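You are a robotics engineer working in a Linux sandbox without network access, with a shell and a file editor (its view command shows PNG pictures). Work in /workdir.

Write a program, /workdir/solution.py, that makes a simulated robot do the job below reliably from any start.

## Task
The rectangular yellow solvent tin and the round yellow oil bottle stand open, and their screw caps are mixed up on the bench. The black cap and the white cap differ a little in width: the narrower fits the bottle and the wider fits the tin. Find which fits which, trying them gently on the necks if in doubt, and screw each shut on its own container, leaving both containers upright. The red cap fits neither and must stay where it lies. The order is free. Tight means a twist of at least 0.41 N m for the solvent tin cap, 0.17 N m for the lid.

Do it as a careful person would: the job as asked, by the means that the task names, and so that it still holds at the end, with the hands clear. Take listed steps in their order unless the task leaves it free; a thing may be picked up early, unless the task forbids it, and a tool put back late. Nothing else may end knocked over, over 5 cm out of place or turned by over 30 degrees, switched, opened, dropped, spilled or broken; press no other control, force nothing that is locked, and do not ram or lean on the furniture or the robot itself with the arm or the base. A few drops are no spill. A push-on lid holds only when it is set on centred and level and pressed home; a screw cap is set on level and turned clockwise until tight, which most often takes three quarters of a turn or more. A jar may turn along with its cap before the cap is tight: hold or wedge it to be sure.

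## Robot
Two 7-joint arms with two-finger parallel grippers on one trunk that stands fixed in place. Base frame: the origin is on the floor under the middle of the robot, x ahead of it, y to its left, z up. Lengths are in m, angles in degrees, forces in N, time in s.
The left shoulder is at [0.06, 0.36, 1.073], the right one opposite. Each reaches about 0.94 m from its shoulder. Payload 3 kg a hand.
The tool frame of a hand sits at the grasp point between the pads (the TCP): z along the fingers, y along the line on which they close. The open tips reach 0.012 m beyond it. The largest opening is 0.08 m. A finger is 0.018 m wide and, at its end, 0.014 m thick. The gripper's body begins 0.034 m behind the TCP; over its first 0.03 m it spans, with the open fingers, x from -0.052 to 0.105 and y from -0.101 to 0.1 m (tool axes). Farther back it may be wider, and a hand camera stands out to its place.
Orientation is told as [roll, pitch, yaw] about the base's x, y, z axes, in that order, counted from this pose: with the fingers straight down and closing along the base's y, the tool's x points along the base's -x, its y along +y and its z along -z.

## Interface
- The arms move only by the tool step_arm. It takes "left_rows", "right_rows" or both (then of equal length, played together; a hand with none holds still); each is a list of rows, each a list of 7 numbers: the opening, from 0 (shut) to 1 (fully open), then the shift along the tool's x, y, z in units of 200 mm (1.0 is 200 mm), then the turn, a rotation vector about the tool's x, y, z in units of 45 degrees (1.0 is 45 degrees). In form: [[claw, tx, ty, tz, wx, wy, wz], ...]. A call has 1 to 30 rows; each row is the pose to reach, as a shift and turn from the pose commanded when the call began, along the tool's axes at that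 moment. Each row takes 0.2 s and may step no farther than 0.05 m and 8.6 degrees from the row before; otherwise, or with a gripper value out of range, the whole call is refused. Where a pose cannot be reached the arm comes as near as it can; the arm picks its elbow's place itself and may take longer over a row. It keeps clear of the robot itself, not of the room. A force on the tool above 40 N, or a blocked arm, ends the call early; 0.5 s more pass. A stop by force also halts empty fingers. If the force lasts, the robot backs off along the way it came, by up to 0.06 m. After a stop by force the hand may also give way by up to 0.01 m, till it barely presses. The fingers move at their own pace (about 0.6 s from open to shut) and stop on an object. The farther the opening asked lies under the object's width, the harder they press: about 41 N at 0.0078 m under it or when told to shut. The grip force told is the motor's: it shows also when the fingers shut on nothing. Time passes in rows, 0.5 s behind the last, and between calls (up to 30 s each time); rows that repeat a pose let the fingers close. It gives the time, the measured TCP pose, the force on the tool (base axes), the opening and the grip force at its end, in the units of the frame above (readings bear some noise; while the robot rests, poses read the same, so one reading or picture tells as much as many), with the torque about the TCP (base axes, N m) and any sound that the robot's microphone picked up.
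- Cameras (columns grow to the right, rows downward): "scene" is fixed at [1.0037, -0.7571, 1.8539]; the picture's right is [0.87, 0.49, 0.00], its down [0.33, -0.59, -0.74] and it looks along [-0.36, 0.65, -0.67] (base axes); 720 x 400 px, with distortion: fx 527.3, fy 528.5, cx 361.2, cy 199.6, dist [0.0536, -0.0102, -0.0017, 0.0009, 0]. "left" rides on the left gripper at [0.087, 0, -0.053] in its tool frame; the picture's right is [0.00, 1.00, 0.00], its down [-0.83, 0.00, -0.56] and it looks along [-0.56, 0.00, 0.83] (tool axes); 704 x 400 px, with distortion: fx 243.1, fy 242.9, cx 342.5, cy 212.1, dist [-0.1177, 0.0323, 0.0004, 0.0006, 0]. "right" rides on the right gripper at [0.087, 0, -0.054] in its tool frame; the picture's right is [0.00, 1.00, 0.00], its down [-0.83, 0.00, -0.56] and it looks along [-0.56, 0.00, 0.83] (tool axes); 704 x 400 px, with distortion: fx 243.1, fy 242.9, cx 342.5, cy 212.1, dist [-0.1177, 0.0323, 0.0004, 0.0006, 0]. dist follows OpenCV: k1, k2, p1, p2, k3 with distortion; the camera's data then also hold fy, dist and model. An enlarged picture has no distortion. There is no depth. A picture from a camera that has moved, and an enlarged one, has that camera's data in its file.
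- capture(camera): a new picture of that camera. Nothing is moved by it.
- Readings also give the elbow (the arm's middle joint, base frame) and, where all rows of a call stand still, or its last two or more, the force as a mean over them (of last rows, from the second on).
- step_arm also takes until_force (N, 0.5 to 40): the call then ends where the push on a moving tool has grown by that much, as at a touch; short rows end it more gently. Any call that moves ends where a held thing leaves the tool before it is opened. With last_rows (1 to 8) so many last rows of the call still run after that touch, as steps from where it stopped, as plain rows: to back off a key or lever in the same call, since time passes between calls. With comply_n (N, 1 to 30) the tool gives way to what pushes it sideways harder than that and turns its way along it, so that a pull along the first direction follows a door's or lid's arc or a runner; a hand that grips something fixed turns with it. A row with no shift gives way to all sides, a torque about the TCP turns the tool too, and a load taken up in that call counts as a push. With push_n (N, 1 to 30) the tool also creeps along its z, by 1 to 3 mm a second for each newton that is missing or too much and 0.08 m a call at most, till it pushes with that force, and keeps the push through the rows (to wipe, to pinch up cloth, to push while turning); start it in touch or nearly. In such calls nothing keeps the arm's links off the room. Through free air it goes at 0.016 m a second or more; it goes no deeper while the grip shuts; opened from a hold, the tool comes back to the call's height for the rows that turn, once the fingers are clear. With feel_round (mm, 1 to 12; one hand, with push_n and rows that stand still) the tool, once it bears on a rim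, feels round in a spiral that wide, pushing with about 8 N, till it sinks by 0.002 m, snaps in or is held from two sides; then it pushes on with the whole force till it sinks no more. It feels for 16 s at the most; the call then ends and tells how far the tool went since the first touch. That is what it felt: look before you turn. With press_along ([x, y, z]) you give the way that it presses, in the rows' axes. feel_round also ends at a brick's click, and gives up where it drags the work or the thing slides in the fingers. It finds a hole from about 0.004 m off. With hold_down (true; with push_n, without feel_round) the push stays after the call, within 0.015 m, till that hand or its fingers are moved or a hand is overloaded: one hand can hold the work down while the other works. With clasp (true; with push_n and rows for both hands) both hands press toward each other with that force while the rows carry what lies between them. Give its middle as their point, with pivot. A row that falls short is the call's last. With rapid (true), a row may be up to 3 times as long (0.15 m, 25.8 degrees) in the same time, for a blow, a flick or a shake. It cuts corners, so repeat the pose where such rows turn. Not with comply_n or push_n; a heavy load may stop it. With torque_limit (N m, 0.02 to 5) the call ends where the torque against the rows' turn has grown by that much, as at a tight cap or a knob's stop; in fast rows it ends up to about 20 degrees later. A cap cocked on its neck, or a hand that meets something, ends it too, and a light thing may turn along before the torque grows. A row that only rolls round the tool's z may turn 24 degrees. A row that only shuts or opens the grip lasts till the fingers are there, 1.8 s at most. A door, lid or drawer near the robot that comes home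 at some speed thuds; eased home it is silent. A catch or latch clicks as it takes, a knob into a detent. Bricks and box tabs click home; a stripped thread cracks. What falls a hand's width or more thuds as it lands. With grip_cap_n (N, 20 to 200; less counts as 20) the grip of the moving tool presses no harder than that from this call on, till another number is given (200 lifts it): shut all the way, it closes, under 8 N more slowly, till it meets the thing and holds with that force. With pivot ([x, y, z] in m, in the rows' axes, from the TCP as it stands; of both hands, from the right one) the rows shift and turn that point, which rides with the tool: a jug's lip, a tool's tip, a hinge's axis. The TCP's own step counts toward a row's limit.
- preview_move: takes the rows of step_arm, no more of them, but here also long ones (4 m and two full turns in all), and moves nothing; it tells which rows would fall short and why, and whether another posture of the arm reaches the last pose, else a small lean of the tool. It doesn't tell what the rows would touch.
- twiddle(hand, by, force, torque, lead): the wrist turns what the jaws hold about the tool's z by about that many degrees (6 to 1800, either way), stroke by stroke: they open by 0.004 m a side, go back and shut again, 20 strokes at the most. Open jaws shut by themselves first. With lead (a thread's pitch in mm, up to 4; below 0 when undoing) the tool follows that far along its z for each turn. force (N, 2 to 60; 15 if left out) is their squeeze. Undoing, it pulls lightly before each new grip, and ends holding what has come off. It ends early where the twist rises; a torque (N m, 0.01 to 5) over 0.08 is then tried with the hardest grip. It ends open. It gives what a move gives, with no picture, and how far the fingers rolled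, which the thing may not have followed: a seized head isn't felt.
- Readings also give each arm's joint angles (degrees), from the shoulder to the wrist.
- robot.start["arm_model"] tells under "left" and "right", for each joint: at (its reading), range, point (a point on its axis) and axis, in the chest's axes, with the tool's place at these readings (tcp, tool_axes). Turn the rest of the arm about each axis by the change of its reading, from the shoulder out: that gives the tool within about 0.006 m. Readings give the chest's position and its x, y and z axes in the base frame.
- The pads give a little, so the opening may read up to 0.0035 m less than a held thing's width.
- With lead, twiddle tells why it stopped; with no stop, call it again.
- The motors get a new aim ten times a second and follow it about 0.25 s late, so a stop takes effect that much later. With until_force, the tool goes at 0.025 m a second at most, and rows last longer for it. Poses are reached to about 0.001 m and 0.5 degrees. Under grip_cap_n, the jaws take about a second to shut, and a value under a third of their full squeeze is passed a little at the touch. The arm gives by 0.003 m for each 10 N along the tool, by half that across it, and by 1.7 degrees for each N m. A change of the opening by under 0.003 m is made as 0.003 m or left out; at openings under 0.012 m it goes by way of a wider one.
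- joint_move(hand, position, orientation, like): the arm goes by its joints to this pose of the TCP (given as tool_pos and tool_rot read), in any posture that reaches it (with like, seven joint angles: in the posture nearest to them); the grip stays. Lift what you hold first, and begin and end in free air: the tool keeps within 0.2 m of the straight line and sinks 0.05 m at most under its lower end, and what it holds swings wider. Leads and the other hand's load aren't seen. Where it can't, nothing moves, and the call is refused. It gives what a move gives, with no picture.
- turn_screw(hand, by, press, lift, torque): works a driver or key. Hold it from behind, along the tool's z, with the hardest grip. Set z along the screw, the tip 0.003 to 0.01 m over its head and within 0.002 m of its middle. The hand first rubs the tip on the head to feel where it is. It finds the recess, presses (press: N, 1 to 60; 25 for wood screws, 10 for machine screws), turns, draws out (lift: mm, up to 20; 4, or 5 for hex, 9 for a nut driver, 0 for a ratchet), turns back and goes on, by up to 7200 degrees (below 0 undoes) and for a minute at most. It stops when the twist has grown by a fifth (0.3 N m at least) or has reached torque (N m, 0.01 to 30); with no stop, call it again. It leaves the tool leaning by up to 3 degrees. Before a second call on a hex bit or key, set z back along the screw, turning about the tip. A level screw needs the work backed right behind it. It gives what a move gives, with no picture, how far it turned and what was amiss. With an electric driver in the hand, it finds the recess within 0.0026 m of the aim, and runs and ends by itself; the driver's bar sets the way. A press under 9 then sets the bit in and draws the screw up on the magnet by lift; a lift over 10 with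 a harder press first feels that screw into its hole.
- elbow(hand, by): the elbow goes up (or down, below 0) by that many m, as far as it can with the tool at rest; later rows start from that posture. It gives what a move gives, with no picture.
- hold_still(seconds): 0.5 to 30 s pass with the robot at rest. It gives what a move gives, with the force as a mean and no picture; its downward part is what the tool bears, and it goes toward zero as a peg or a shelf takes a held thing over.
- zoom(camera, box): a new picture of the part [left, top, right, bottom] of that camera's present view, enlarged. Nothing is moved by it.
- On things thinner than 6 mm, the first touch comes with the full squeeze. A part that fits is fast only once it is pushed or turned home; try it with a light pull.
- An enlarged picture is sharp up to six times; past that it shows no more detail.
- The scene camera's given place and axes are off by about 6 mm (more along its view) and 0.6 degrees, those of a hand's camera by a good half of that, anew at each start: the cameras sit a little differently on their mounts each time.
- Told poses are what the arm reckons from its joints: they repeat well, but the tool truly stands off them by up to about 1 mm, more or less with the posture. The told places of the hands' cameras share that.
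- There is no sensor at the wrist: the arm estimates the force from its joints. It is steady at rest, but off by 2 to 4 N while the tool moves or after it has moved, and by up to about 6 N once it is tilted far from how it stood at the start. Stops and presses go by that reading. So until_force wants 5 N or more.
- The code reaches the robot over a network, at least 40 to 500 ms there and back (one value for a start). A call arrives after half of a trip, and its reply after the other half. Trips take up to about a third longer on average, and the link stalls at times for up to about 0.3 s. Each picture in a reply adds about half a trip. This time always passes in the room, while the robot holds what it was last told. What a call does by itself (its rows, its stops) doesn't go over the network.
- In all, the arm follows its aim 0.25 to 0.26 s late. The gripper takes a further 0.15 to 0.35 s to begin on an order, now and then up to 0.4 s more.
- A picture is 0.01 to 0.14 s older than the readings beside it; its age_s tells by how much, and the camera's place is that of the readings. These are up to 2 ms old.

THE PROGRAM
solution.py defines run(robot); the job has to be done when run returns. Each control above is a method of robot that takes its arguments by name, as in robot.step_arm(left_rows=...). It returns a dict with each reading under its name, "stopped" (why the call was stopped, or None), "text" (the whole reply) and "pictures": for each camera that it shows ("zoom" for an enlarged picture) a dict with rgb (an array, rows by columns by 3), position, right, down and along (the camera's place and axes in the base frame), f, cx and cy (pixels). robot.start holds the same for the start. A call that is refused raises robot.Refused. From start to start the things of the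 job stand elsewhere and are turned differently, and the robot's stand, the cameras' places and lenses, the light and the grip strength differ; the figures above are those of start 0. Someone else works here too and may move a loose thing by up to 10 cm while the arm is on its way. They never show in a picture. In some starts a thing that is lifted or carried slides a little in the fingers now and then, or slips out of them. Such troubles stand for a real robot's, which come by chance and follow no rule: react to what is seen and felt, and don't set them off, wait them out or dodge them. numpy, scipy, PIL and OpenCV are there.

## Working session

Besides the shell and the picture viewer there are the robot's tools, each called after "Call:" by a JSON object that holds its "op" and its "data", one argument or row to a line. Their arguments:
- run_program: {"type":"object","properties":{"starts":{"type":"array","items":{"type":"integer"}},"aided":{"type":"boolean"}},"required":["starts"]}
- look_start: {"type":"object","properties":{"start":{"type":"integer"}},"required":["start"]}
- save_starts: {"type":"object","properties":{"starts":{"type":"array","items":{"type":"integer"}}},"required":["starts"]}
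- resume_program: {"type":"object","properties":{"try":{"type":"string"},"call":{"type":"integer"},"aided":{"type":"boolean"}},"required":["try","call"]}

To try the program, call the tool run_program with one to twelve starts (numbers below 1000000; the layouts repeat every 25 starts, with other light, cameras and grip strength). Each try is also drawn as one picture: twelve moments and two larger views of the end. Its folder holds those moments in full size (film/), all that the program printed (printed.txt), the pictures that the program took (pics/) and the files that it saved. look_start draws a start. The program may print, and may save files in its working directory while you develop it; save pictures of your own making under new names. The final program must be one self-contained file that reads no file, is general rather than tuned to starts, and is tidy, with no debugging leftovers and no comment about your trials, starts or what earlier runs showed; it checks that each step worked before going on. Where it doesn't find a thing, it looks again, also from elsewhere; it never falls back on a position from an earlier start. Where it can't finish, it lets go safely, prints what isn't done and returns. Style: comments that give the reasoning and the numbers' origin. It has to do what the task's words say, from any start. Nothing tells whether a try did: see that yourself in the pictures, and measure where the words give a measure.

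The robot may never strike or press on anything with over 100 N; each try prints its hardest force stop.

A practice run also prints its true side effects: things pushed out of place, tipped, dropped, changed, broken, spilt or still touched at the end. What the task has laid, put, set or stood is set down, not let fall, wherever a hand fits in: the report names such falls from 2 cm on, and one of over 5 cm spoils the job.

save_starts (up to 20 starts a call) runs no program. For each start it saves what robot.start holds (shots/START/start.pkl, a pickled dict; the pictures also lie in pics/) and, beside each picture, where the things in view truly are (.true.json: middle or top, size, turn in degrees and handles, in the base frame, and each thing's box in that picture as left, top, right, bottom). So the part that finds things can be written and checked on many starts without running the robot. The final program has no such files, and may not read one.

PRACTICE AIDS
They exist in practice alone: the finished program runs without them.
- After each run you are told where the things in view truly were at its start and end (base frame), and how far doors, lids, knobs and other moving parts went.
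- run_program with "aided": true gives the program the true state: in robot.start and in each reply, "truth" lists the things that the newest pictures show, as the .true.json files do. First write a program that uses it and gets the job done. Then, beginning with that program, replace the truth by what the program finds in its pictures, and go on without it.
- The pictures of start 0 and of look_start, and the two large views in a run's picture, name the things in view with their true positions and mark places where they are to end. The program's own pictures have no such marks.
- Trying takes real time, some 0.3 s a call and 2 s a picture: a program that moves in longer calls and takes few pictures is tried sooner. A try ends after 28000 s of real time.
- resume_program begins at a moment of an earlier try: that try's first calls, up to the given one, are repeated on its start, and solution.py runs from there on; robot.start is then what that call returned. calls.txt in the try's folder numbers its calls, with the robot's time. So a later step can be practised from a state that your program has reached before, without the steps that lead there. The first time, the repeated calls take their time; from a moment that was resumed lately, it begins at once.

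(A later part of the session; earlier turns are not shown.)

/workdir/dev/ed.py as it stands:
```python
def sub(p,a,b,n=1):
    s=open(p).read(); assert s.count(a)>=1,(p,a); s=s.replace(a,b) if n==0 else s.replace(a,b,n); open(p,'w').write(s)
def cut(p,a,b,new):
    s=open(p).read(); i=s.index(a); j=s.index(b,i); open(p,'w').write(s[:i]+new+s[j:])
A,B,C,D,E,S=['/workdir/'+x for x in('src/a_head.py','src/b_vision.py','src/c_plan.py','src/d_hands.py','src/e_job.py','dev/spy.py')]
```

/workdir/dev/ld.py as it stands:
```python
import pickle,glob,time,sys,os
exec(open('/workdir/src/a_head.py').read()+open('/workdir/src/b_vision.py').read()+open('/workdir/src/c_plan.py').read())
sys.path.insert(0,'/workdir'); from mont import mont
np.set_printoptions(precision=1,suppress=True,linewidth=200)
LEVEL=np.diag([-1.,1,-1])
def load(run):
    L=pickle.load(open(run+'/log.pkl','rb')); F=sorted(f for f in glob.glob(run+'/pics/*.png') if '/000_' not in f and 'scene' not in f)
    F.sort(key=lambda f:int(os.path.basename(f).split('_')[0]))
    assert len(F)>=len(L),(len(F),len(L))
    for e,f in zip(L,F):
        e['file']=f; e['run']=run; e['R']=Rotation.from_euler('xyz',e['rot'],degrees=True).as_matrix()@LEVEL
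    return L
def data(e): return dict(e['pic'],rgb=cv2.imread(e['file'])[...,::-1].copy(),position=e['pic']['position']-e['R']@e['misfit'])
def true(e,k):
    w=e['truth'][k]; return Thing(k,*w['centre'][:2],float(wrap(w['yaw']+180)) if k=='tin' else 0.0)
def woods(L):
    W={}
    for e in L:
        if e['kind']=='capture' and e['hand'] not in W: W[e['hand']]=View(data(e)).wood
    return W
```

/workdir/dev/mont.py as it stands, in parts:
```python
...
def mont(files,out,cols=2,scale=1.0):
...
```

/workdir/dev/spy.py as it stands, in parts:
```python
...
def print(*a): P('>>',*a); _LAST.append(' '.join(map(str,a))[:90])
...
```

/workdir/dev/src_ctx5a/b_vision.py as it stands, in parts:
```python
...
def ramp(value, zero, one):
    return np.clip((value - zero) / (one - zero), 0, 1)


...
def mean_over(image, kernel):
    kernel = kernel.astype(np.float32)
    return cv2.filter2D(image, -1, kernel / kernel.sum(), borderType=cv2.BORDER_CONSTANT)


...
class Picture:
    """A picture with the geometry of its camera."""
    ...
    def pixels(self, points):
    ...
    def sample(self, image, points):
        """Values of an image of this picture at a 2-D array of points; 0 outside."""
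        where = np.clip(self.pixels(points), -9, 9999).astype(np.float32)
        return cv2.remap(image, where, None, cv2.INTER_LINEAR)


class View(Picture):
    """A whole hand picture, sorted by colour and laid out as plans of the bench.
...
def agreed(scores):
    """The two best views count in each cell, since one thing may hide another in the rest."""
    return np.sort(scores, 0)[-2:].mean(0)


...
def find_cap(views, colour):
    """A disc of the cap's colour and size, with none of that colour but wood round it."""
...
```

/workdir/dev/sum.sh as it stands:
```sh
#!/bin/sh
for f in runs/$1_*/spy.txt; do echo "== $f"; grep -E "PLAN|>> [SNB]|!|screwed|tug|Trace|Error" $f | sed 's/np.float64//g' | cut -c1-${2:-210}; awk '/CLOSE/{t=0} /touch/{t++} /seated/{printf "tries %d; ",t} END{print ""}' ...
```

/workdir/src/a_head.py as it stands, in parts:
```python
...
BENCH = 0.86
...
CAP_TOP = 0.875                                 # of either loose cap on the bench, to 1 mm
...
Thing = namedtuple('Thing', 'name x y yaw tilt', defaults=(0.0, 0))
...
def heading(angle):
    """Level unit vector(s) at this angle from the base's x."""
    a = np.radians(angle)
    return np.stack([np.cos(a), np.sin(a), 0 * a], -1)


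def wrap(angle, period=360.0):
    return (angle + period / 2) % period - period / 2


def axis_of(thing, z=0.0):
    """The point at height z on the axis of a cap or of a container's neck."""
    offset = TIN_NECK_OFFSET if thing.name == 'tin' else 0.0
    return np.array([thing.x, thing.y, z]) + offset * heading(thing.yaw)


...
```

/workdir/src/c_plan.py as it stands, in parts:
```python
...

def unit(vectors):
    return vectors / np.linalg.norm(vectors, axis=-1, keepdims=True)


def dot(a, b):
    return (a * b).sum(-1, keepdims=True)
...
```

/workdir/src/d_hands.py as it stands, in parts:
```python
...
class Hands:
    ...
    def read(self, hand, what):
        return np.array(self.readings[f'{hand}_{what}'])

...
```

Call:
{"op": "run_program", "data": {
  "starts": [27,33,36,16],
  "aided": true
}}

```text
start 27: the program ran to its end; ended at 85 s after 43 calls; force stops 0; side effects: none; picture: runs/032_start27/film.png
truly, at the start (base frame, m): yellow solvent tin middle [0.71, 0.245, 0.951], turned -123.0 degrees; lemon oil bottle middle [0.814, -0.085, 0.934], turned -81.0 degrees; lid middle [0.7, 0.371, 0.868], turned -90.0 degrees; lid middle [0.67, 0.151, 0.871], turned -90.0 degrees; solvent tin cap middle [0.7, -0.049, 0.867], turned -90.0 degrees
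truly, at the end (base frame, m): yellow solvent tin middle [0.71, 0.245, 0.951], turned -123.0 degrees; lemon oil bottle middle [0.814, -0.085, 0.934], turned -81.0 degrees; solvent tin cap middle [0.657, -0.109, 0.867], turned -94.0 degrees; small glass jar middle [0.71, -0.4, 0.895], turned -90.0 degrees; lid middle [0.67, 0.151, 0.871], turned -90.0 degrees; second tool chest drawer middle [0.799, -0.33, 0.622], slid to 0.0 (shut 0.0, open 0.375); spare pickup middle [0.735, -0.5, 0.868], turned -98.0 degrees; lid middle [0.7, 0.371, 0.868], turned -90.0 degrees; third tool chest drawer middle [0.799, -0.33, 0.552], slid to 0.0 (shut 0.0, open 0.375)
truly, parts that move: second tool chest drawer slides from 0 (shut) to 375 (open) mm: 0 at the start, 0 to 0 on the way, 0 at the end; third tool chest drawer slides from 0 (shut) to 375 (open) mm: 0 at the start, 0 to 0 on the way, 0 at the end
['the black cap is 29.5 mm wide and goes on the bottle, the white cap is 32.4 mm wide and go']

start 33: the program ran to its end; ended at 434 s after 221 calls; force stops 0; side effects: none; picture: runs/032_start33/film.png
truly, at the start (base frame, m): yellow solvent tin middle [0.752, 0.467, 0.951], turned 19.0 degrees; lemon oil bottle middle [0.75, 0.111, 0.934], turned -3.0 degrees; solvent tin cap middle [0.7, -0.069, 0.867], turned -90.0 degrees; lid middle [0.67, 0.131, 0.871], turned -90.0 degrees; lid middle [0.7, 0.351, 0.868], turned -90.0 degrees
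truly, at the end (base frame, m): yellow solvent tin middle [0.752, 0.467, 0.951], turned 19.0 degrees; lemon oil bottle middle [0.75, 0.111, 0.934], turned -3.0 degrees; lid middle [0.662, 0.274, 0.868], turned -37.0 degrees; lid middle [0.67, 0.131, 0.871], turned -90.0 degrees; brown canvas cloth middle [0.948, 0.223, 0.866], its own corners [[0.916, 0.305, 0.866], [0.9, 0.155, 0.866], [0.978, 0.143, 0.866], [0.992, 0.291, 0.866]], 100% lying open; control knob middle [0.918, 0.56, 0.877], turned -90.0 degrees; control knob middle [0.946, 0.546, 0.877], turned -50.0 degrees; solvent tin cap middle [0.654, -0.094, 0.867], turned -110.0 degrees; steel parts tray middle [0.96, 0.545, 0.877], turned 0.0 degrees; small glass jar middle [0.71, -0.4, 0.895], turned -90.0 degrees; control knob middle [0.974, 0.532, 0.877], turned -10.0 degrees; spare pickup middle [0.735, -0.5, 0.868], turned -98.0 degrees
truly, parts that move: kitchen scale tare button slides from 0 (shut) to 2 (open) mm: -0 at the start, -0 to -0 on the way, -0 at the end; second tool chest drawer slides from 0 (shut) to 375 (open) mm: 0 at the start, 0 to 0 on the way, 0 at the end; third tool chest drawer slides from 0 (shut) to 375 (open) mm: 0 at the start, 0 to 0 on the way, 0 at the end
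['the black cap is 29.5 mm wide and goes on the bottle, the white cap is 32.5 mm wide and go']

start 36: the program ran to its end; ended at 449 s after 208 calls; force stops 0; side effects: solvent tin/cap tipped; picture: runs/032_start36/film.png
truly, at the start (base frame, m): yellow solvent tin middle [0.663, -0.024, 0.951], turned 178.0 degrees; lemon oil bottle middle [0.712, -0.23, 0.934], turned -48.0 degrees; lid middle [0.7, 0.113, 0.868], turned -90.0 degrees; small glass jar middle [0.71, -0.45, 0.895], turned -90.0 degrees; lid middle [0.67, -0.107, 0.871], turned -90.0 degrees; solvent tin cap middle [0.7, -0.307, 0.867], turned -90.0 degrees
truly, at the end (base frame, m): yellow solvent tin middle [0.663, -0.024, 0.951], turned 178.0 degrees; lemon oil bottle middle [0.781, -0.152, 0.934], turned -48.0 degrees; small glass jar middle [0.71, -0.45, 0.895], turned -90.0 degrees; solvent tin cap middle [0.686, -0.292, 0.867], turned -165.0 degrees; spare pickup middle [0.736, -0.549, 0.868], turned -98.0 degrees; lid middle [0.698, 0.247, 0.868], turned -48.0 degrees
['the black cap is 29.6 mm wide and goes on the bottle, the white cap is 32.4 mm wide and go']

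start 16: the program ran to its end; ended at 691 s after 316 calls; force stops 0; side effects: solvent tin/cap tipped; lemon oil was pushed out of place; solvent tin was pushed out of place; picture: runs/032_start16/film.png
truly, at the start (base frame, m): yellow solvent tin middle [0.787, 0.183, 0.951], turned 60.0 degrees; lemon oil bottle middle [0.812, -0.195, 0.934], turned -117.0 degrees; solvent tin cap middle [0.75, -0.327, 0.867], turned -90.0 degrees; small glass jar middle [0.76, -0.4, 0.895], turned -90.0 degrees; lid middle [0.72, -0.127, 0.871], turned -90.0 degrees; lid middle [0.75, 0.093, 0.868], turned -90.0 degrees
truly, at the end (base frame, m): yellow solvent tin middle [0.789, 0.35, 0.951], turned 91.0 degrees; lemon oil bottle middle [0.71, -0.049, 0.934], turned -117.0 degrees; small glass jar middle [0.76, -0.4, 0.895], turned -90.0 degrees
truly, parts that move: third tool chest drawer slides from 0 (shut) to 375 (open) mm: 0 at the start, 0 to 0 on the way, 0 at the end; fourth tool chest drawer slides from 0 (shut) to 375 (open) mm: 0 at the start, 0 to 0 on the way, 0 at the end
['the black cap is 29.6 mm wide and goes on the bottle, the white cap is 32.3 mm wide and go']
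```

```bash
cd /workdir; for f in runs/032_*/spy.txt; do echo == $f; sed -n '/wide and/,$p' $f | grep -E "TIPPED|RIGHT|FIRST|STOP|Error|Trouble|TEXT" | sed 's/np.float64//g; s/\(\.[0-9][0-9][0-9]\)[0-9]*/\1/g; s/Grasp.*//; s/goal.*axis/axis/' | cut -c1-150; done
```

```text
== runs/032_start16/spy.txt
   66 #34 RIGHT 0.963 ('Rbot>(0.71,-0.05)p12', 
   66 #34 FIRST Rbot>(0.71,-0.05)p12
  157 #69 TIPPED white 90 got 90 -164.0 [0.673, -0.241, 0.877] axis 105.0
  176 #82 RIGHT 0.381 ('Rwhi>(0.71,-0.20)p-30H', 
  229 #103 TIPPED white 180 got 180 143.0 [0.7, -0.206, 0.867] axis 105.0
  247 #116 RIGHT 0.196 ('Rwhi>(0.71,-0.20)p28', 
  302 #138 TIPPED white 90 got 180 103.0 [0.701, -0.163, 0.867] axis 120.0
  302 #138 RIGHT 0.801 ('Ltin>(0.79,0.35,+31)', 
  302 #138 FIRST Ltin>(0.79,0.35,+31)
  388 #177 TIPPED black 90 got 90 -44.0 [0.667, 0.092, 0.875] axis -135.0
  414 #191 RIGHT 0.325 ('Lbla>(0.71,0.10)p-12', 
  414 #191 FIRST Lbla>(0.71,0.10)p-12
  502 #224 TIPPED black 180 got 180 -139.0 [0.71, 0.205, 0.868] axis 105.0
  522 #237 RIGHT 0.672 ('Lbla>(0.75,0.20)p12', 
  522 #237 FIRST Lbla>(0.75,0.20)p12
  616 #278 TIPPED black 90 got 90 -60.0 [0.667, 0.146, 0.875] axis -150.0
  635 #291 RIGHT 0.242 ('Lbla>(0.71,0.15)p-30', 
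  691 #316 TIPPED black 0 got 0 77.0 [0.709, 0.142, 0.868] axis -90.0
== runs/032_start27/spy.txt
   62 #34 RIGHT 0.183 ('Rwhi>(0.63,-0.15)p28', 
   84 #42 !STOP stopped in row 12 (right hand): the held thing left the tool; the commanded pose is now the measured one
    raise Trouble('something has slipped out of the fingers')
<run_path>.Trouble: something has slipped out of the fingers
== runs/032_start33/spy.txt
   60 #34 RIGHT 0.167 ('Rwhi>(0.66,-0.10)p28', 
  114 #59 TIPPED white 90 got 90 -135.0 [0.652, -0.097, 0.877] axis 135.0
  131 #72 RIGHT 0.175 ('Rwhi>(0.66,-0.10)p12', 
  177 #92 TIPPED white 180 got 180 174.0 [0.658, -0.098, 0.867] axis 135.0
  196 #105 RIGHT 0.128 ('Rwhi>(0.66,-0.10)p28', 
  244 #126 TIPPED white 90 got 90 -136.0 [0.652, -0.101, 0.877] axis 135.0
  262 #139 RIGHT 0.145 ('Rwhi>(0.66,-0.10)p12', 
  308 #161 TIPPED white 0 got 0 -110.0 [0.654, -0.094, 0.867] axis 135.0
  308 #161 RIGHT 0.472 ('Lbla>(0.70,0.35)p12', 
  308 #161 FIRST Lbla>(0.70,0.35)p12
  389 #199 TIPPED black 90 got 90 -45.0 [0.654, 0.295, 0.875] axis -135.0
  410 #213 RIGHT 0.161 ('Lbla>(0.66,0.30)p-30', 
  433 #220 !STOP stopped in row 19 (left hand): the held thing left the tool; the commanded pose is now the measured one
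    raise Trouble('something has slipped out of the fingers')
<run_path>.Trouble: something has slipped out of the fingers
== runs/032_start36/spy.txt
   71 #34 RIGHT 1.371 ('Rbot>(0.78,-0.15)p12', 
   71 #34 FIRST Rbot>(0.78,-0.15)p12
  161 #72 TIPPED white 90 got 180 -165.0 [0.686, -0.292, 0.867] axis -45.0
  161 #72 RIGHT 0.230 ('Lbla>(0.70,0.25)p28', 
  218 #96 TIPPED black 90 got 90 -30.0 [0.703, 0.258, 0.875] axis 60.0
  238 #109 RIGHT 0.115 ('Lbla>(0.70,0.25)p12', 
  297 #133 TIPPED black 180 got 180 33.0 [0.703, 0.256, 0.868] axis 60.0
  318 #146 RIGHT 0.359 ('Lbla>(0.70,0.25)p28', 
  374 #171 TIPPED black 90 got 90 -15.0 [0.695, 0.246, 0.875] axis -105.0
  397 #184 RIGHT 0.209 ('Lbla>(0.70,0.25)p12', 
  449 #208 TIPPED black 0 got 0 -48.0 [0.698, 0.247, 0.868] axis -105.0
```

```bash
cd /workdir; python3 - <<'EOF'
import os; os.chdir('/workdir')
exec(open('dev/ld.py').read())
Z=[]
for r in ['runs/031_start9','runs/031_start27']+sorted(glob.glob('runs/032_*')):
    Z+=[e for e in load(r) if e['kind']=='zoom' and e['tag'].startswith('inspect')]
print(len(Z),[(e['run'][-6:],e['tag'][8:]) for e in Z[::6]])
def crop(e):
    im=cv2.imread(e['file']); p=Picture(data(e)); c=e['tag'].split(':')[1]
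    u,v=p.pixels(e['truth'][c]['centre']).astype(int); im=cv2.copyMakeBorder(im,200,200,200,200,0)
    u,v=np.clip(u,0,700),np.clip(v,0,400)
    return cv2.resize(im[v+80:v+320,u+80:u+320],(130,130),interpolation=cv2.INTER_AREA)
mont([crop(e) for e in Z],'v/a.png',12,1)
EOF
```

```text
96 [('start9', 'black:90:-90'), ('start9', 'black:180:90'), ('tart27', 'white:90:-60'), ('tart27', 'white:180:120'), ('tart16', 'white:90:-75'), ('tart16', 'white:180:105'), ('tart16', 'black:90:45'), ('tart16', 'black:180:105'), ('tart16', 'black:90:-150'), ('tart33', 'white:90:-45'), ('tart33', 'white:180:135'), ('tart33', 'white:90:135'), ('tart33', 'black:90:45'), ('tart36', 'black:90:-120'), ('tart36', 'black:180:60'), ('tart36', 'black:90:-105')]
```

View /workdir/v/a.png

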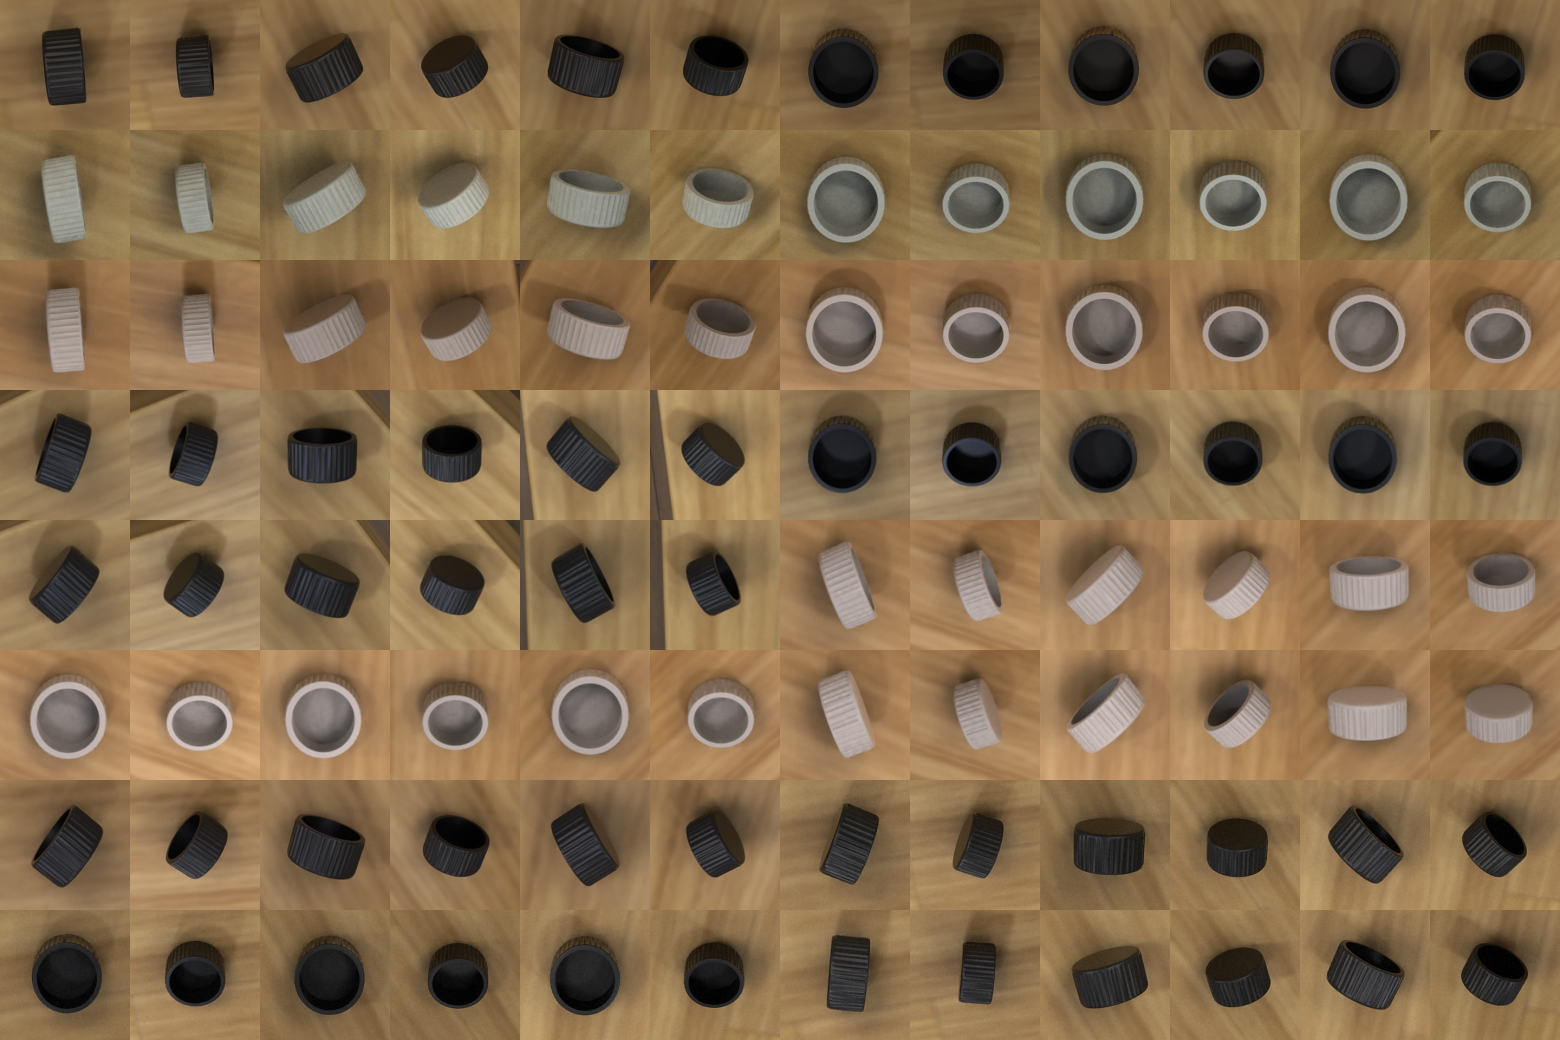

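```bash
cd /workdir; cat >> src/b_vision.py <<'EOF'
def cap_rims(cap, radius, height, angles):
    """Points at these angles on the rim of a cap's closed end and of its open end, and its axis."""
    if cap.tilt == 90:
        middle, axis, up = axis_of(cap, BENCH + radius), heading(cap.yaw), np.array([0, 0, 1.0])
    else:
        middle, axis, up = axis_of(cap, BENCH + height / 2), np.array([0, 0, 1.0]), heading(0.0)
    ring = radius * heading(angles)[:, :2] @ [up, np.cross(axis, up)]
    return middle + np.multiply.outer([height / 2, -height / 2], axis)[:, None] + ring, axis


def fit_attitude(pictures, wood, cap, radius, height):
    """How a cap lies, from enlarged pictures taken from several sides; None if it is not there.

    Its outline tells flat from on its side. Only what faces up is sure to look
    grey: the upright faces mirror the wood.
    """
    cell, n = 0.0005, 100
    level = axis_of(cap, CAP_TOP)
    ground = level + cell * np.dstack([*np.mgrid[-n:n + 1, -n:n + 1], np.zeros((2 * n + 1,) * 2)])
    logs = [np.log(cv2.GaussianBlur(picture.rgb, (0, 0), 1.2) + 4) for picture in pictures]
    plans = [picture.sample(ramp(log[..., 2] - log[..., 1] - wood[1], 0.12, 0.3).astype(np.float32), ground)
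             for picture, log in zip(pictures, logs)]

    def outline(picture, points):
        rays = points.reshape(-1, 3) - picture.origin
        cells = (picture.origin + rays * (CAP_TOP - picture.origin[2]) / rays[:, 2:] - level) / cell + n
        hull = cv2.convexHull(np.round(cells[:, 1::-1]).astype(np.int32))
        return cv2.fillConvexPoly(np.zeros(ground.shape[:2], np.uint8), hull, 1)

    def match(guess):
        rims, _ = cap_rims(guess, radius, height, np.arange(0, 360, 10.0))
        top = cap_rims(guess, radius, height, np.arange(-60, 61, 10.0))[0] if guess.tilt else rims[0]
        scores = []
        for picture, plan in zip(pictures, plans):
            whole = outline(picture, rims)
            around = cv2.dilate(whole, np.ones((13, 13), np.uint8)) - whole
            scores.append(mean_over(plan, outline(picture, top)) - 2 * mean_over(plan, around))
        i, j = np.unravel_index(np.argmax(agreed(scores)), ground.shape[:2])
        found = guess._replace(x=float(ground[i, j, 0]), y=float(ground[i, j, 1]))
        return agreed(scores)[i, j], found, [score[i, j] for score in scores]

    guesses = [cap._replace(yaw=0.0, tilt=0)] + [cap._replace(yaw=yaw, tilt=90) for yaw in range(0, 180, 4)]
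    score, cap, scores = max(map(match, guesses))
    if score < 0.5:
        return None

    # The end that is best seen is open if its rim, 3 mm thick, is lighter than what lies within.
    rims, axis = cap_rims(cap, radius, height, np.arange(0, 360, 10.0))
    facing = [axis @ unit(picture.origin - level) * (own > score - 0.2) for picture, own in zip(pictures, scores)]
    best = int(np.argmax(np.abs(facing)))
    rim = rims[int(facing[best] < 0)]
    shifts = cell * np.stack(np.meshgrid(range(-3, 4), range(-3, 4), [0]), -1).reshape(-1, 1, 3)
    outer, inner = (pictures[best].sample(logs[best].mean(2), rim + shifts - inset * (rim - rim.mean(0)) / radius)
                    for inset in (0.0015, 0.0042))
    step = np.percentile(outer - inner, 35, axis=1).max()
    return cap, score, step, facing[best]


EOF
python3 - <<'EOF'
import os; os.chdir('/workdir')
exec(open('dev/ed.py').read())
s=open(C).read()
u='''def unit(vectors):
    return vectors / np.linalg.norm(vectors, axis=-1, keepdims=True)


'''
sub(C,u,''); sub(A,"def axis_of(",u+"def axis_of(")
EOF
cat > dev/t6.py <<'EOF'
exec(open('/workdir/dev/ld.py').read())
SZ={'white':(0.0165,0.014),'black':(0.015,0.016)}
rng=np.random.default_rng(0)
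for r in ['runs/031_start9','runs/031_start27']+sorted(glob.glob('runs/032_*')):
    L=load(r); W=woods(L)
    Z=[e for e in L if e['kind']=='zoom' and e['tag'].startswith('inspect')]
    for g in range(0,len(Z),6):
      e=Z[g]; _,c,tilt,yaw=e['tag'].split(':'); t=e['truth'][c]
      k=L.index(e); V=[View(data(x),W[x['hand']]) for x in L[k-4:k]]
      f,sc=find_cap(V,c)
      print(r[-7:],c,tilt,'survey %.2f %s'%(sc,(np.array(f[1:3])-t['centre'][:2])*1000),end=' ')
      for b in (0,1):
        G=Z[g+b:g+6:2]
        t0=time.time(); o=fit_attitude([Picture(data(x)) for x in G],W[e['hand']],Thing(c,*(t['centre'][:2]+rng.uniform(-.008,.008,2))),*SZ[c])
        if o:
            cap,score,step,fac=o
            op=tilt=='180' or tilt=='90' and fac*np.cos(np.radians(cap.yaw-int(yaw)))<0
            print('|',cap.tilt,(np.array(cap[1:3])-t['centre'][:2])*1000,'%.0f°'%wrap(cap.yaw-t['yaw']-90,180) if cap.tilt else '','s%.2f f%.2f %s %.2f'%(score,abs(fac),'OPEN' if op else 'shut',step),end=' ')
        else: print('| None',end=' ')
      print('%.1fs'%(time.time()-t0))
for r in sorted(glob.glob('runs/030_*')+glob.glob('runs/021_*')):
    L=load(r); W=woods(L); out=[]
    for e in L:
        c=(e['tag'] or '')[-5:]
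        if e['kind']=='zoom' and c in SZ and 'sight' in e['tag'] and e['n']<150:
            t=e['truth'][c]; o=fit_attitude([Picture(data(e))],W[e['hand']],Thing(c,*t['centre'][:2]),*SZ[c])
            out.append('%s:%s'%(c[0],o and '%d/%.2f/%.2f'%(o[0].tilt,o[1],o[2])))
    print(r[-7:],*out)
EOF
python3 dev/t6.py
```

```text
_start9 black 90 survey 0.75 [0.9 0.5] | 90 [0.7 0.3] -3° s0.90 f0.27 OPEN 1.08 | 90 [0.7 0.8] -3° s0.87 f0.55 OPEN 1.25 1.4s
_start9 black 180 survey 0.93 [-0.7 -0.8] | 0 [ 1.  -0.4]  s0.93 f0.97 OPEN 0.50 | 0 [ 0.2 -0.8]  s0.93 f0.84 OPEN 0.88 1.4s
start27 white 90 survey 0.70 [ 4.3 -0.7] | 90 [ 2.2 -0. ] 1° s0.93 f0.24 OPEN 0.22 | 90 [1.1 0. ] -3° s0.91 f0.54 OPEN 0.26 1.3s
start27 white 180 survey 0.85 [2. 1.] | 0 [1.7 0.5]  s0.95 f0.97 OPEN 0.56 | 0 [1.2 0.3]  s0.96 f0.85 OPEN 0.56 1.5s
start16 white 90 survey 0.65 [4.1 0.6] | 90 [2.3 0.2] 2° s0.91 f0.26 OPEN 0.21 | 90 [2.3 0.8] 2° s0.79 f0.54 OPEN 0.26 1.5s
start16 white 180 survey 0.77 [-0.3 -1.2] | 0 [ 2.  -0.5]  s0.87 f0.97 OPEN 0.62 | 0 [ 2.2 -0.1]  s0.85 f0.84 OPEN 0.56 1.4s
start16 black 90 survey 0.85 [1.8 1.7] | 90 [-1.7 -0.4] -2° s0.90 f0.27 OPEN 0.82 | 90 [-1.  -2.8] -2° s0.83 f0.57 OPEN 1.17 1.5s
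start16 black 180 survey 0.92 [-3.3 -1.7] | 0 [-1.  -1.1]  s0.92 f0.96 OPEN 0.56 | 0 [-0.5 -1.8]  s0.85 f0.84 OPEN 1.19 1.5s
start16 black 90 survey 0.73 [3.  3.3] | 90 [0.2 0.5] -2° s0.90 f0.24 shut 0.04 | 90 [0.4 1. ] 2° s0.81 f0.52 shut 0.04 1.5s
start33 white 90 survey 0.71 [ 1.8 -0.5] | 90 [0.3 1.2] 1° s0.93 f0.25 OPEN 0.24 | 90 [0.4 3.2] 5° s0.90 f0.55 OPEN 0.25 1.4s
start33 white 180 survey 0.90 [-1.5  2.5] | 0 [0.6 1.1]  s0.95 f0.97 OPEN 0.53 | 0 [0.  1.9]  s0.93 f0.84 OPEN 0.58 1.3s
start33 white 90 survey 0.80 [ 2.  -4.5] | 90 [-0.2  0.7] 2° s0.92 f0.25 shut 0.01 | 90 [0.1 2. ] 2° s0.88 f0.53 shut 0.01 1.4s
start33 black 90 survey 0.82 [-0.2  1.2] | 90 [ 0.3 -0.2] -1° s0.92 f0.25 OPEN 1.02 | 90 [-0.9 -0.2] -1° s0.89 f0.53 OPEN 1.15 1.4s
start36 black 90 survey 0.75 [-0.5  4.5] | 90 [0.  0.9] 0° s0.89 f0.26 shut 0.05 | 90 [-0.1  1.9] 0° s0.87 f0.54 shut 0.08 1.6s
start36 black 180 survey 0.88 [-3.8  0.7] | 0 [-0.3  0.2]  s0.91 f0.97 OPEN 0.48 | 0 [-1.3  0.3]  s0.92 f0.84 OPEN 1.37 1.6s
start36 black 90 survey 0.74 [-1.2  4. ] | 90 [-0.5  1.2] -3° s0.90 f0.25 OPEN 0.90 | 90 [-1.   1.8] 1° s0.88 f0.53 shut 0.06 1.4s
_start1 w:0/0.97/0.00 b:0/0.90/0.03 w:0/0.94/0.00 w:0/0.96/-0.00 w:0/0.96/-0.00
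start10 w:0/0.97/-0.01 b:0/0.91/0.04 b:0/0.90/0.08 b:90/0.92/0.42
_start4 w:0/0.97/-0.00 b:0/0.91/0.02 b:0/0.91/0.03 b:90/0.92/0.42
_start5
_start7 w:0/0.96/0.00 b:0/0.92/0.05 b:0/0.92/0.05 b:90/0.94/0.28
_start9 w:0/0.97/0.00 b:0/0.91/0.06 b:0/0.91/0.05 b:90/0.86/0.43 w:0/0.97/-0.00
start14 w:0/0.97/0.00 b:0/0.92/0.05
start20 w:0/0.97/0.00 b:0/0.91/0.05
start24 w:0/0.95/-0.01 b:0/0.92/0.05
_start5 w:0/0.97/-0.00 b:0/0.91/0.05
```

```bash
cd /workdir; grep -H "MOVED" runs/0[0-2]*/spy.txt runs/0[01]*/printed.txt runs/030*/spy.txt 2>/dev/null | grep -v "021_start4" | sed 's/runs\///; s/\/spy.txt//; s/\/printed.txt//' | cut -c1-130 | head -40
```

```text
017_start1:  564 #365 !MOVED red [0.67, 0.038, 0.871] -91.0 -> [0.669, 0.04, 0.873] -91.0 tilt 8 since 559.5 [0.4819, 0.4496, 1.20
017_start1:  566 #366 !MOVED red [0.669, 0.04, 0.873] -91.0 -> [0.669, 0.041, 0.871] -92.0 tilt 0 since 564.5 [0.482, 0.4497, 1.20
017_start1:  572 #369 !MOVED red [0.669, 0.041, 0.871] -92.0 -> [0.671, 0.036, 0.871] -92.0 tilt 0 since 569.4 [0.482, 0.4497, 1.2
013_start12:   12 #7 !MOVED pickup [0.685, -0.5, 0.868] -98.0 -> [0.745, -0.591, 0.868] -78.0 tilt 0 since 12.5 [0.4821, 0.4499, 1
013_start12:   17 #8 !MOVED pickup [0.745, -0.591, 0.868] -78.0 -> [0.685, -0.5, 0.868] -98.0 tilt 0 since 12.5 [0.6571, 0.038, 1.
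013_start12:   17 #8 !MOVED pickup [0.685, -0.5, 0.868] -98.0 -> [0.745, -0.591, 0.868] -78.0 tilt 0 since 16.7 [0.6571, 0.038, 1.
013_start12:   17 #9 !MOVED pickup [0.745, -0.591, 0.868] -78.0 -> [0.685, -0.5, 0.868] -98.0 tilt 0 since 16.7 [0.6571, 0.038, 1.
013_start12:   17 #9 !MOVED pickup [0.685, -0.5, 0.868] -98.0 -> [0.745, -0.591, 0.868] -78.0 tilt 0 since 16.7 [0.6571, 0.038, 1.
013_start12:   20 #10 !MOVED pickup [0.745, -0.591, 0.868] -78.0 -> [0.685, -0.5, 0.868] -98.0 tilt 0 since 16.7 [0.6585, 0.0351, 
013_start12:   20 #10 !MOVED pickup [0.685, -0.5, 0.868] -98.0 -> [0.745, -0.591, 0.868] -78.0 tilt 0 since 20.5 [0.6585, 0.0351, 
013_start12:   20 #11 !MOVED pickup [0.745, -0.591, 0.868] -78.0 -> [0.685, -0.5, 0.868] -98.0 tilt 0 since 20.5 [0.6585, 0.0351, 
013_start12:   20 #11 !MOVED pickup [0.685, -0.5, 0.868] -98.0 -> [0.745, -0.591, 0.868] -78.0 tilt 0 since 20.5 [0.6585, 0.0351, 
013_start12:   23 #12 !MOVED pickup [0.745, -0.591, 0.868] -78.0 -> [0.685, -0.5, 0.868] -98.0 tilt 0 since 20.5 [0.6595, 0.0355, 
013_start12:   23 #12 !MOVED pickup [0.685, -0.5, 0.868] -98.0 -> [0.745, -0.591, 0.868] -78.0 tilt 0 since 23.4 [0.6595, 0.0355, 
013_start12:   23 #13 !MOVED pickup [0.745, -0.591, 0.868] -78.0 -> [0.685, -0.5, 0.868] -98.0 tilt 0 since 23.4 [0.6595, 0.0355, 
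013_start12:   23 #13 !MOVED pickup [0.685, -0.5, 0.868] -98.0 -> [0.745, -0.591, 0.868] -78.0 tilt 0 since 23.4 [0.6595, 0.0355, 
013_start12:   28 #14 !MOVED pickup [0.745, -0.591, 0.868] -78.0 -> [0.685, -0.5, 0.868] -98.0 tilt 0 since 23.4 [0.4811, 0.4494, 
013_start12:   28 #14 !MOVED pickup [0.685, -0.5, 0.868] -98.0 -> [0.745, -0.591, 0.868] -78.0 tilt 0 since 28.2 [0.4811, 0.4494, 
013_start12:   31 #15 !MOVED pickup [0.745, -0.591, 0.868] -78.0 -> [0.685, -0.5, 0.868] -98.0 tilt 0 since 28.2 [0.4814, 0.4496, 
013_start12:   31 #15 !MOVED pickup [0.685, -0.5, 0.868] -98.0 -> [0.745, -0.591, 0.868] -78.0 tilt 0 since 31.1 [0.4814, 0.4496, 
013_start12:   31 #16 !MOVED pickup [0.745, -0.591, 0.868] -78.0 -> [0.685, -0.5, 0.868] -98.0 tilt 0 since 31.1 [0.4814, 0.4496, 
013_start12:   31 #16 !MOVED pickup [0.685, -0.5, 0.868] -98.0 -> [0.745, -0.591, 0.868] -78.0 tilt 0 since 31.1 [0.4814, 0.4496, 
013_start12:   34 #17 !MOVED pickup [0.745, -0.591, 0.868] -78.0 -> [0.685, -0.5, 0.868] -98.0 tilt 0 since 31.1 [0.4813, 0.4493, 
013_start12:   34 #17 !MOVED pickup [0.685, -0.5, 0.868] -98.0 -> [0.745, -0.591, 0.868] -78.0 tilt 0 since 34.1 [0.4813, 0.4493, 
013_start12:   34 #18 !MOVED pickup [0.745, -0.591, 0.868] -78.0 -> [0.685, -0.5, 0.868] -98.0 tilt 0 since 34.1 [0.4813, 0.4493, 
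013_start12:   34 #18 !MOVED pickup [0.685, -0.5, 0.868] -98.0 -> [0.745, -0.591, 0.868] -78.0 tilt 0 since 34.1 [0.4813, 0.4493, 
013_start12:   38 #19 !MOVED pickup [0.745, -0.591, 0.868] -78.0 -> [0.685, -0.5, 0.868] -98.0 tilt 0 since 34.1 [0.4813, 0.4494, 
013_start12:   38 #19 !MOVED pickup [0.685, -0.5, 0.868] -98.0 -> [0.745, -0.591, 0.868] -78.0 tilt 0 since 37.6 [0.4813, 0.4494, 
013_start12:   38 #20 !MOVED pickup [0.745, -0.591, 0.868] -78.0 -> [0.685, -0.5, 0.868] -98.0 tilt 0 since 37.6 [0.4813, 0.4494, 
013_start12:   38 #20 !MOVED pickup [0.685, -0.5, 0.868] -98.0 -> [0.745, -0.591, 0.868] -78.0 tilt 0 since 37.6 [0.4813, 0.4494, 
013_start12:   42 #21 !MOVED pickup [0.745, -0.591, 0.868] -78.0 -> [0.685, -0.5, 0.868] -98.0 tilt 0 since 37.6 [0.4813, 0.4494, 
013_start12:   42 #21 !MOVED pickup [0.685, -0.5, 0.868] -98.0 -> [0.745, -0.591, 0.868] -78.0 tilt 0 since 41.8 [0.4813, 0.4494, 
013_start12:   45 #22 !MOVED pickup [0.745, -0.591, 0.868] -78.0 -> [0.685, -0.5, 0.868] -98.0 tilt 0 since 41.8 [0.4816, 0.4494, 
013_start12:   45 #22 !MOVED pickup [0.685, -0.5, 0.868] -98.0 -> [0.745, -0.591, 0.868] -78.0 tilt 0 since 44.6 [0.4816, 0.4494, 
013_start12:   45 #23 !MOVED pickup [0.745, -0.591, 0.868] -78.0 -> [0.685, -0.5, 0.868] -98.0 tilt 0 since 44.6 [0.4816, 0.4494, 
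013_start12:   45 #23 !MOVED pickup [0.685, -0.5, 0.868] -98.0 -> [0.745, -0.591, 0.868] -78.0 tilt 0 since 44.6 [0.4816, 0.4494, 
013_start12:   47 #24 !MOVED pickup [0.745, -0.591, 0.868] -78.0 -> [0.685, -0.5, 0.868] -98.0 tilt 0 since 44.6 [0.4818, 0.4495, 
013_start12:   47 #24 !MOVED pickup [0.685, -0.5, 0.868] -98.0 -> [0.745, -0.591, 0.868] -78.0 tilt 0 since 47.4 [0.4818, 0.4495, 
013_start12:   51 #25 !MOVED pickup [0.745, -0.591, 0.868] -78.0 -> [0.685, -0.5, 0.868] -98.0 tilt 0 since 47.4 [0.6083, 0.1652, 
013_start12:   51 #25 !MOVED pickup [0.685, -0.5, 0.868] -98.0 -> [0.745, -0.591, 0.868] -78.0 tilt 0 since 50.8 [0.6083, 0.1652, 
```

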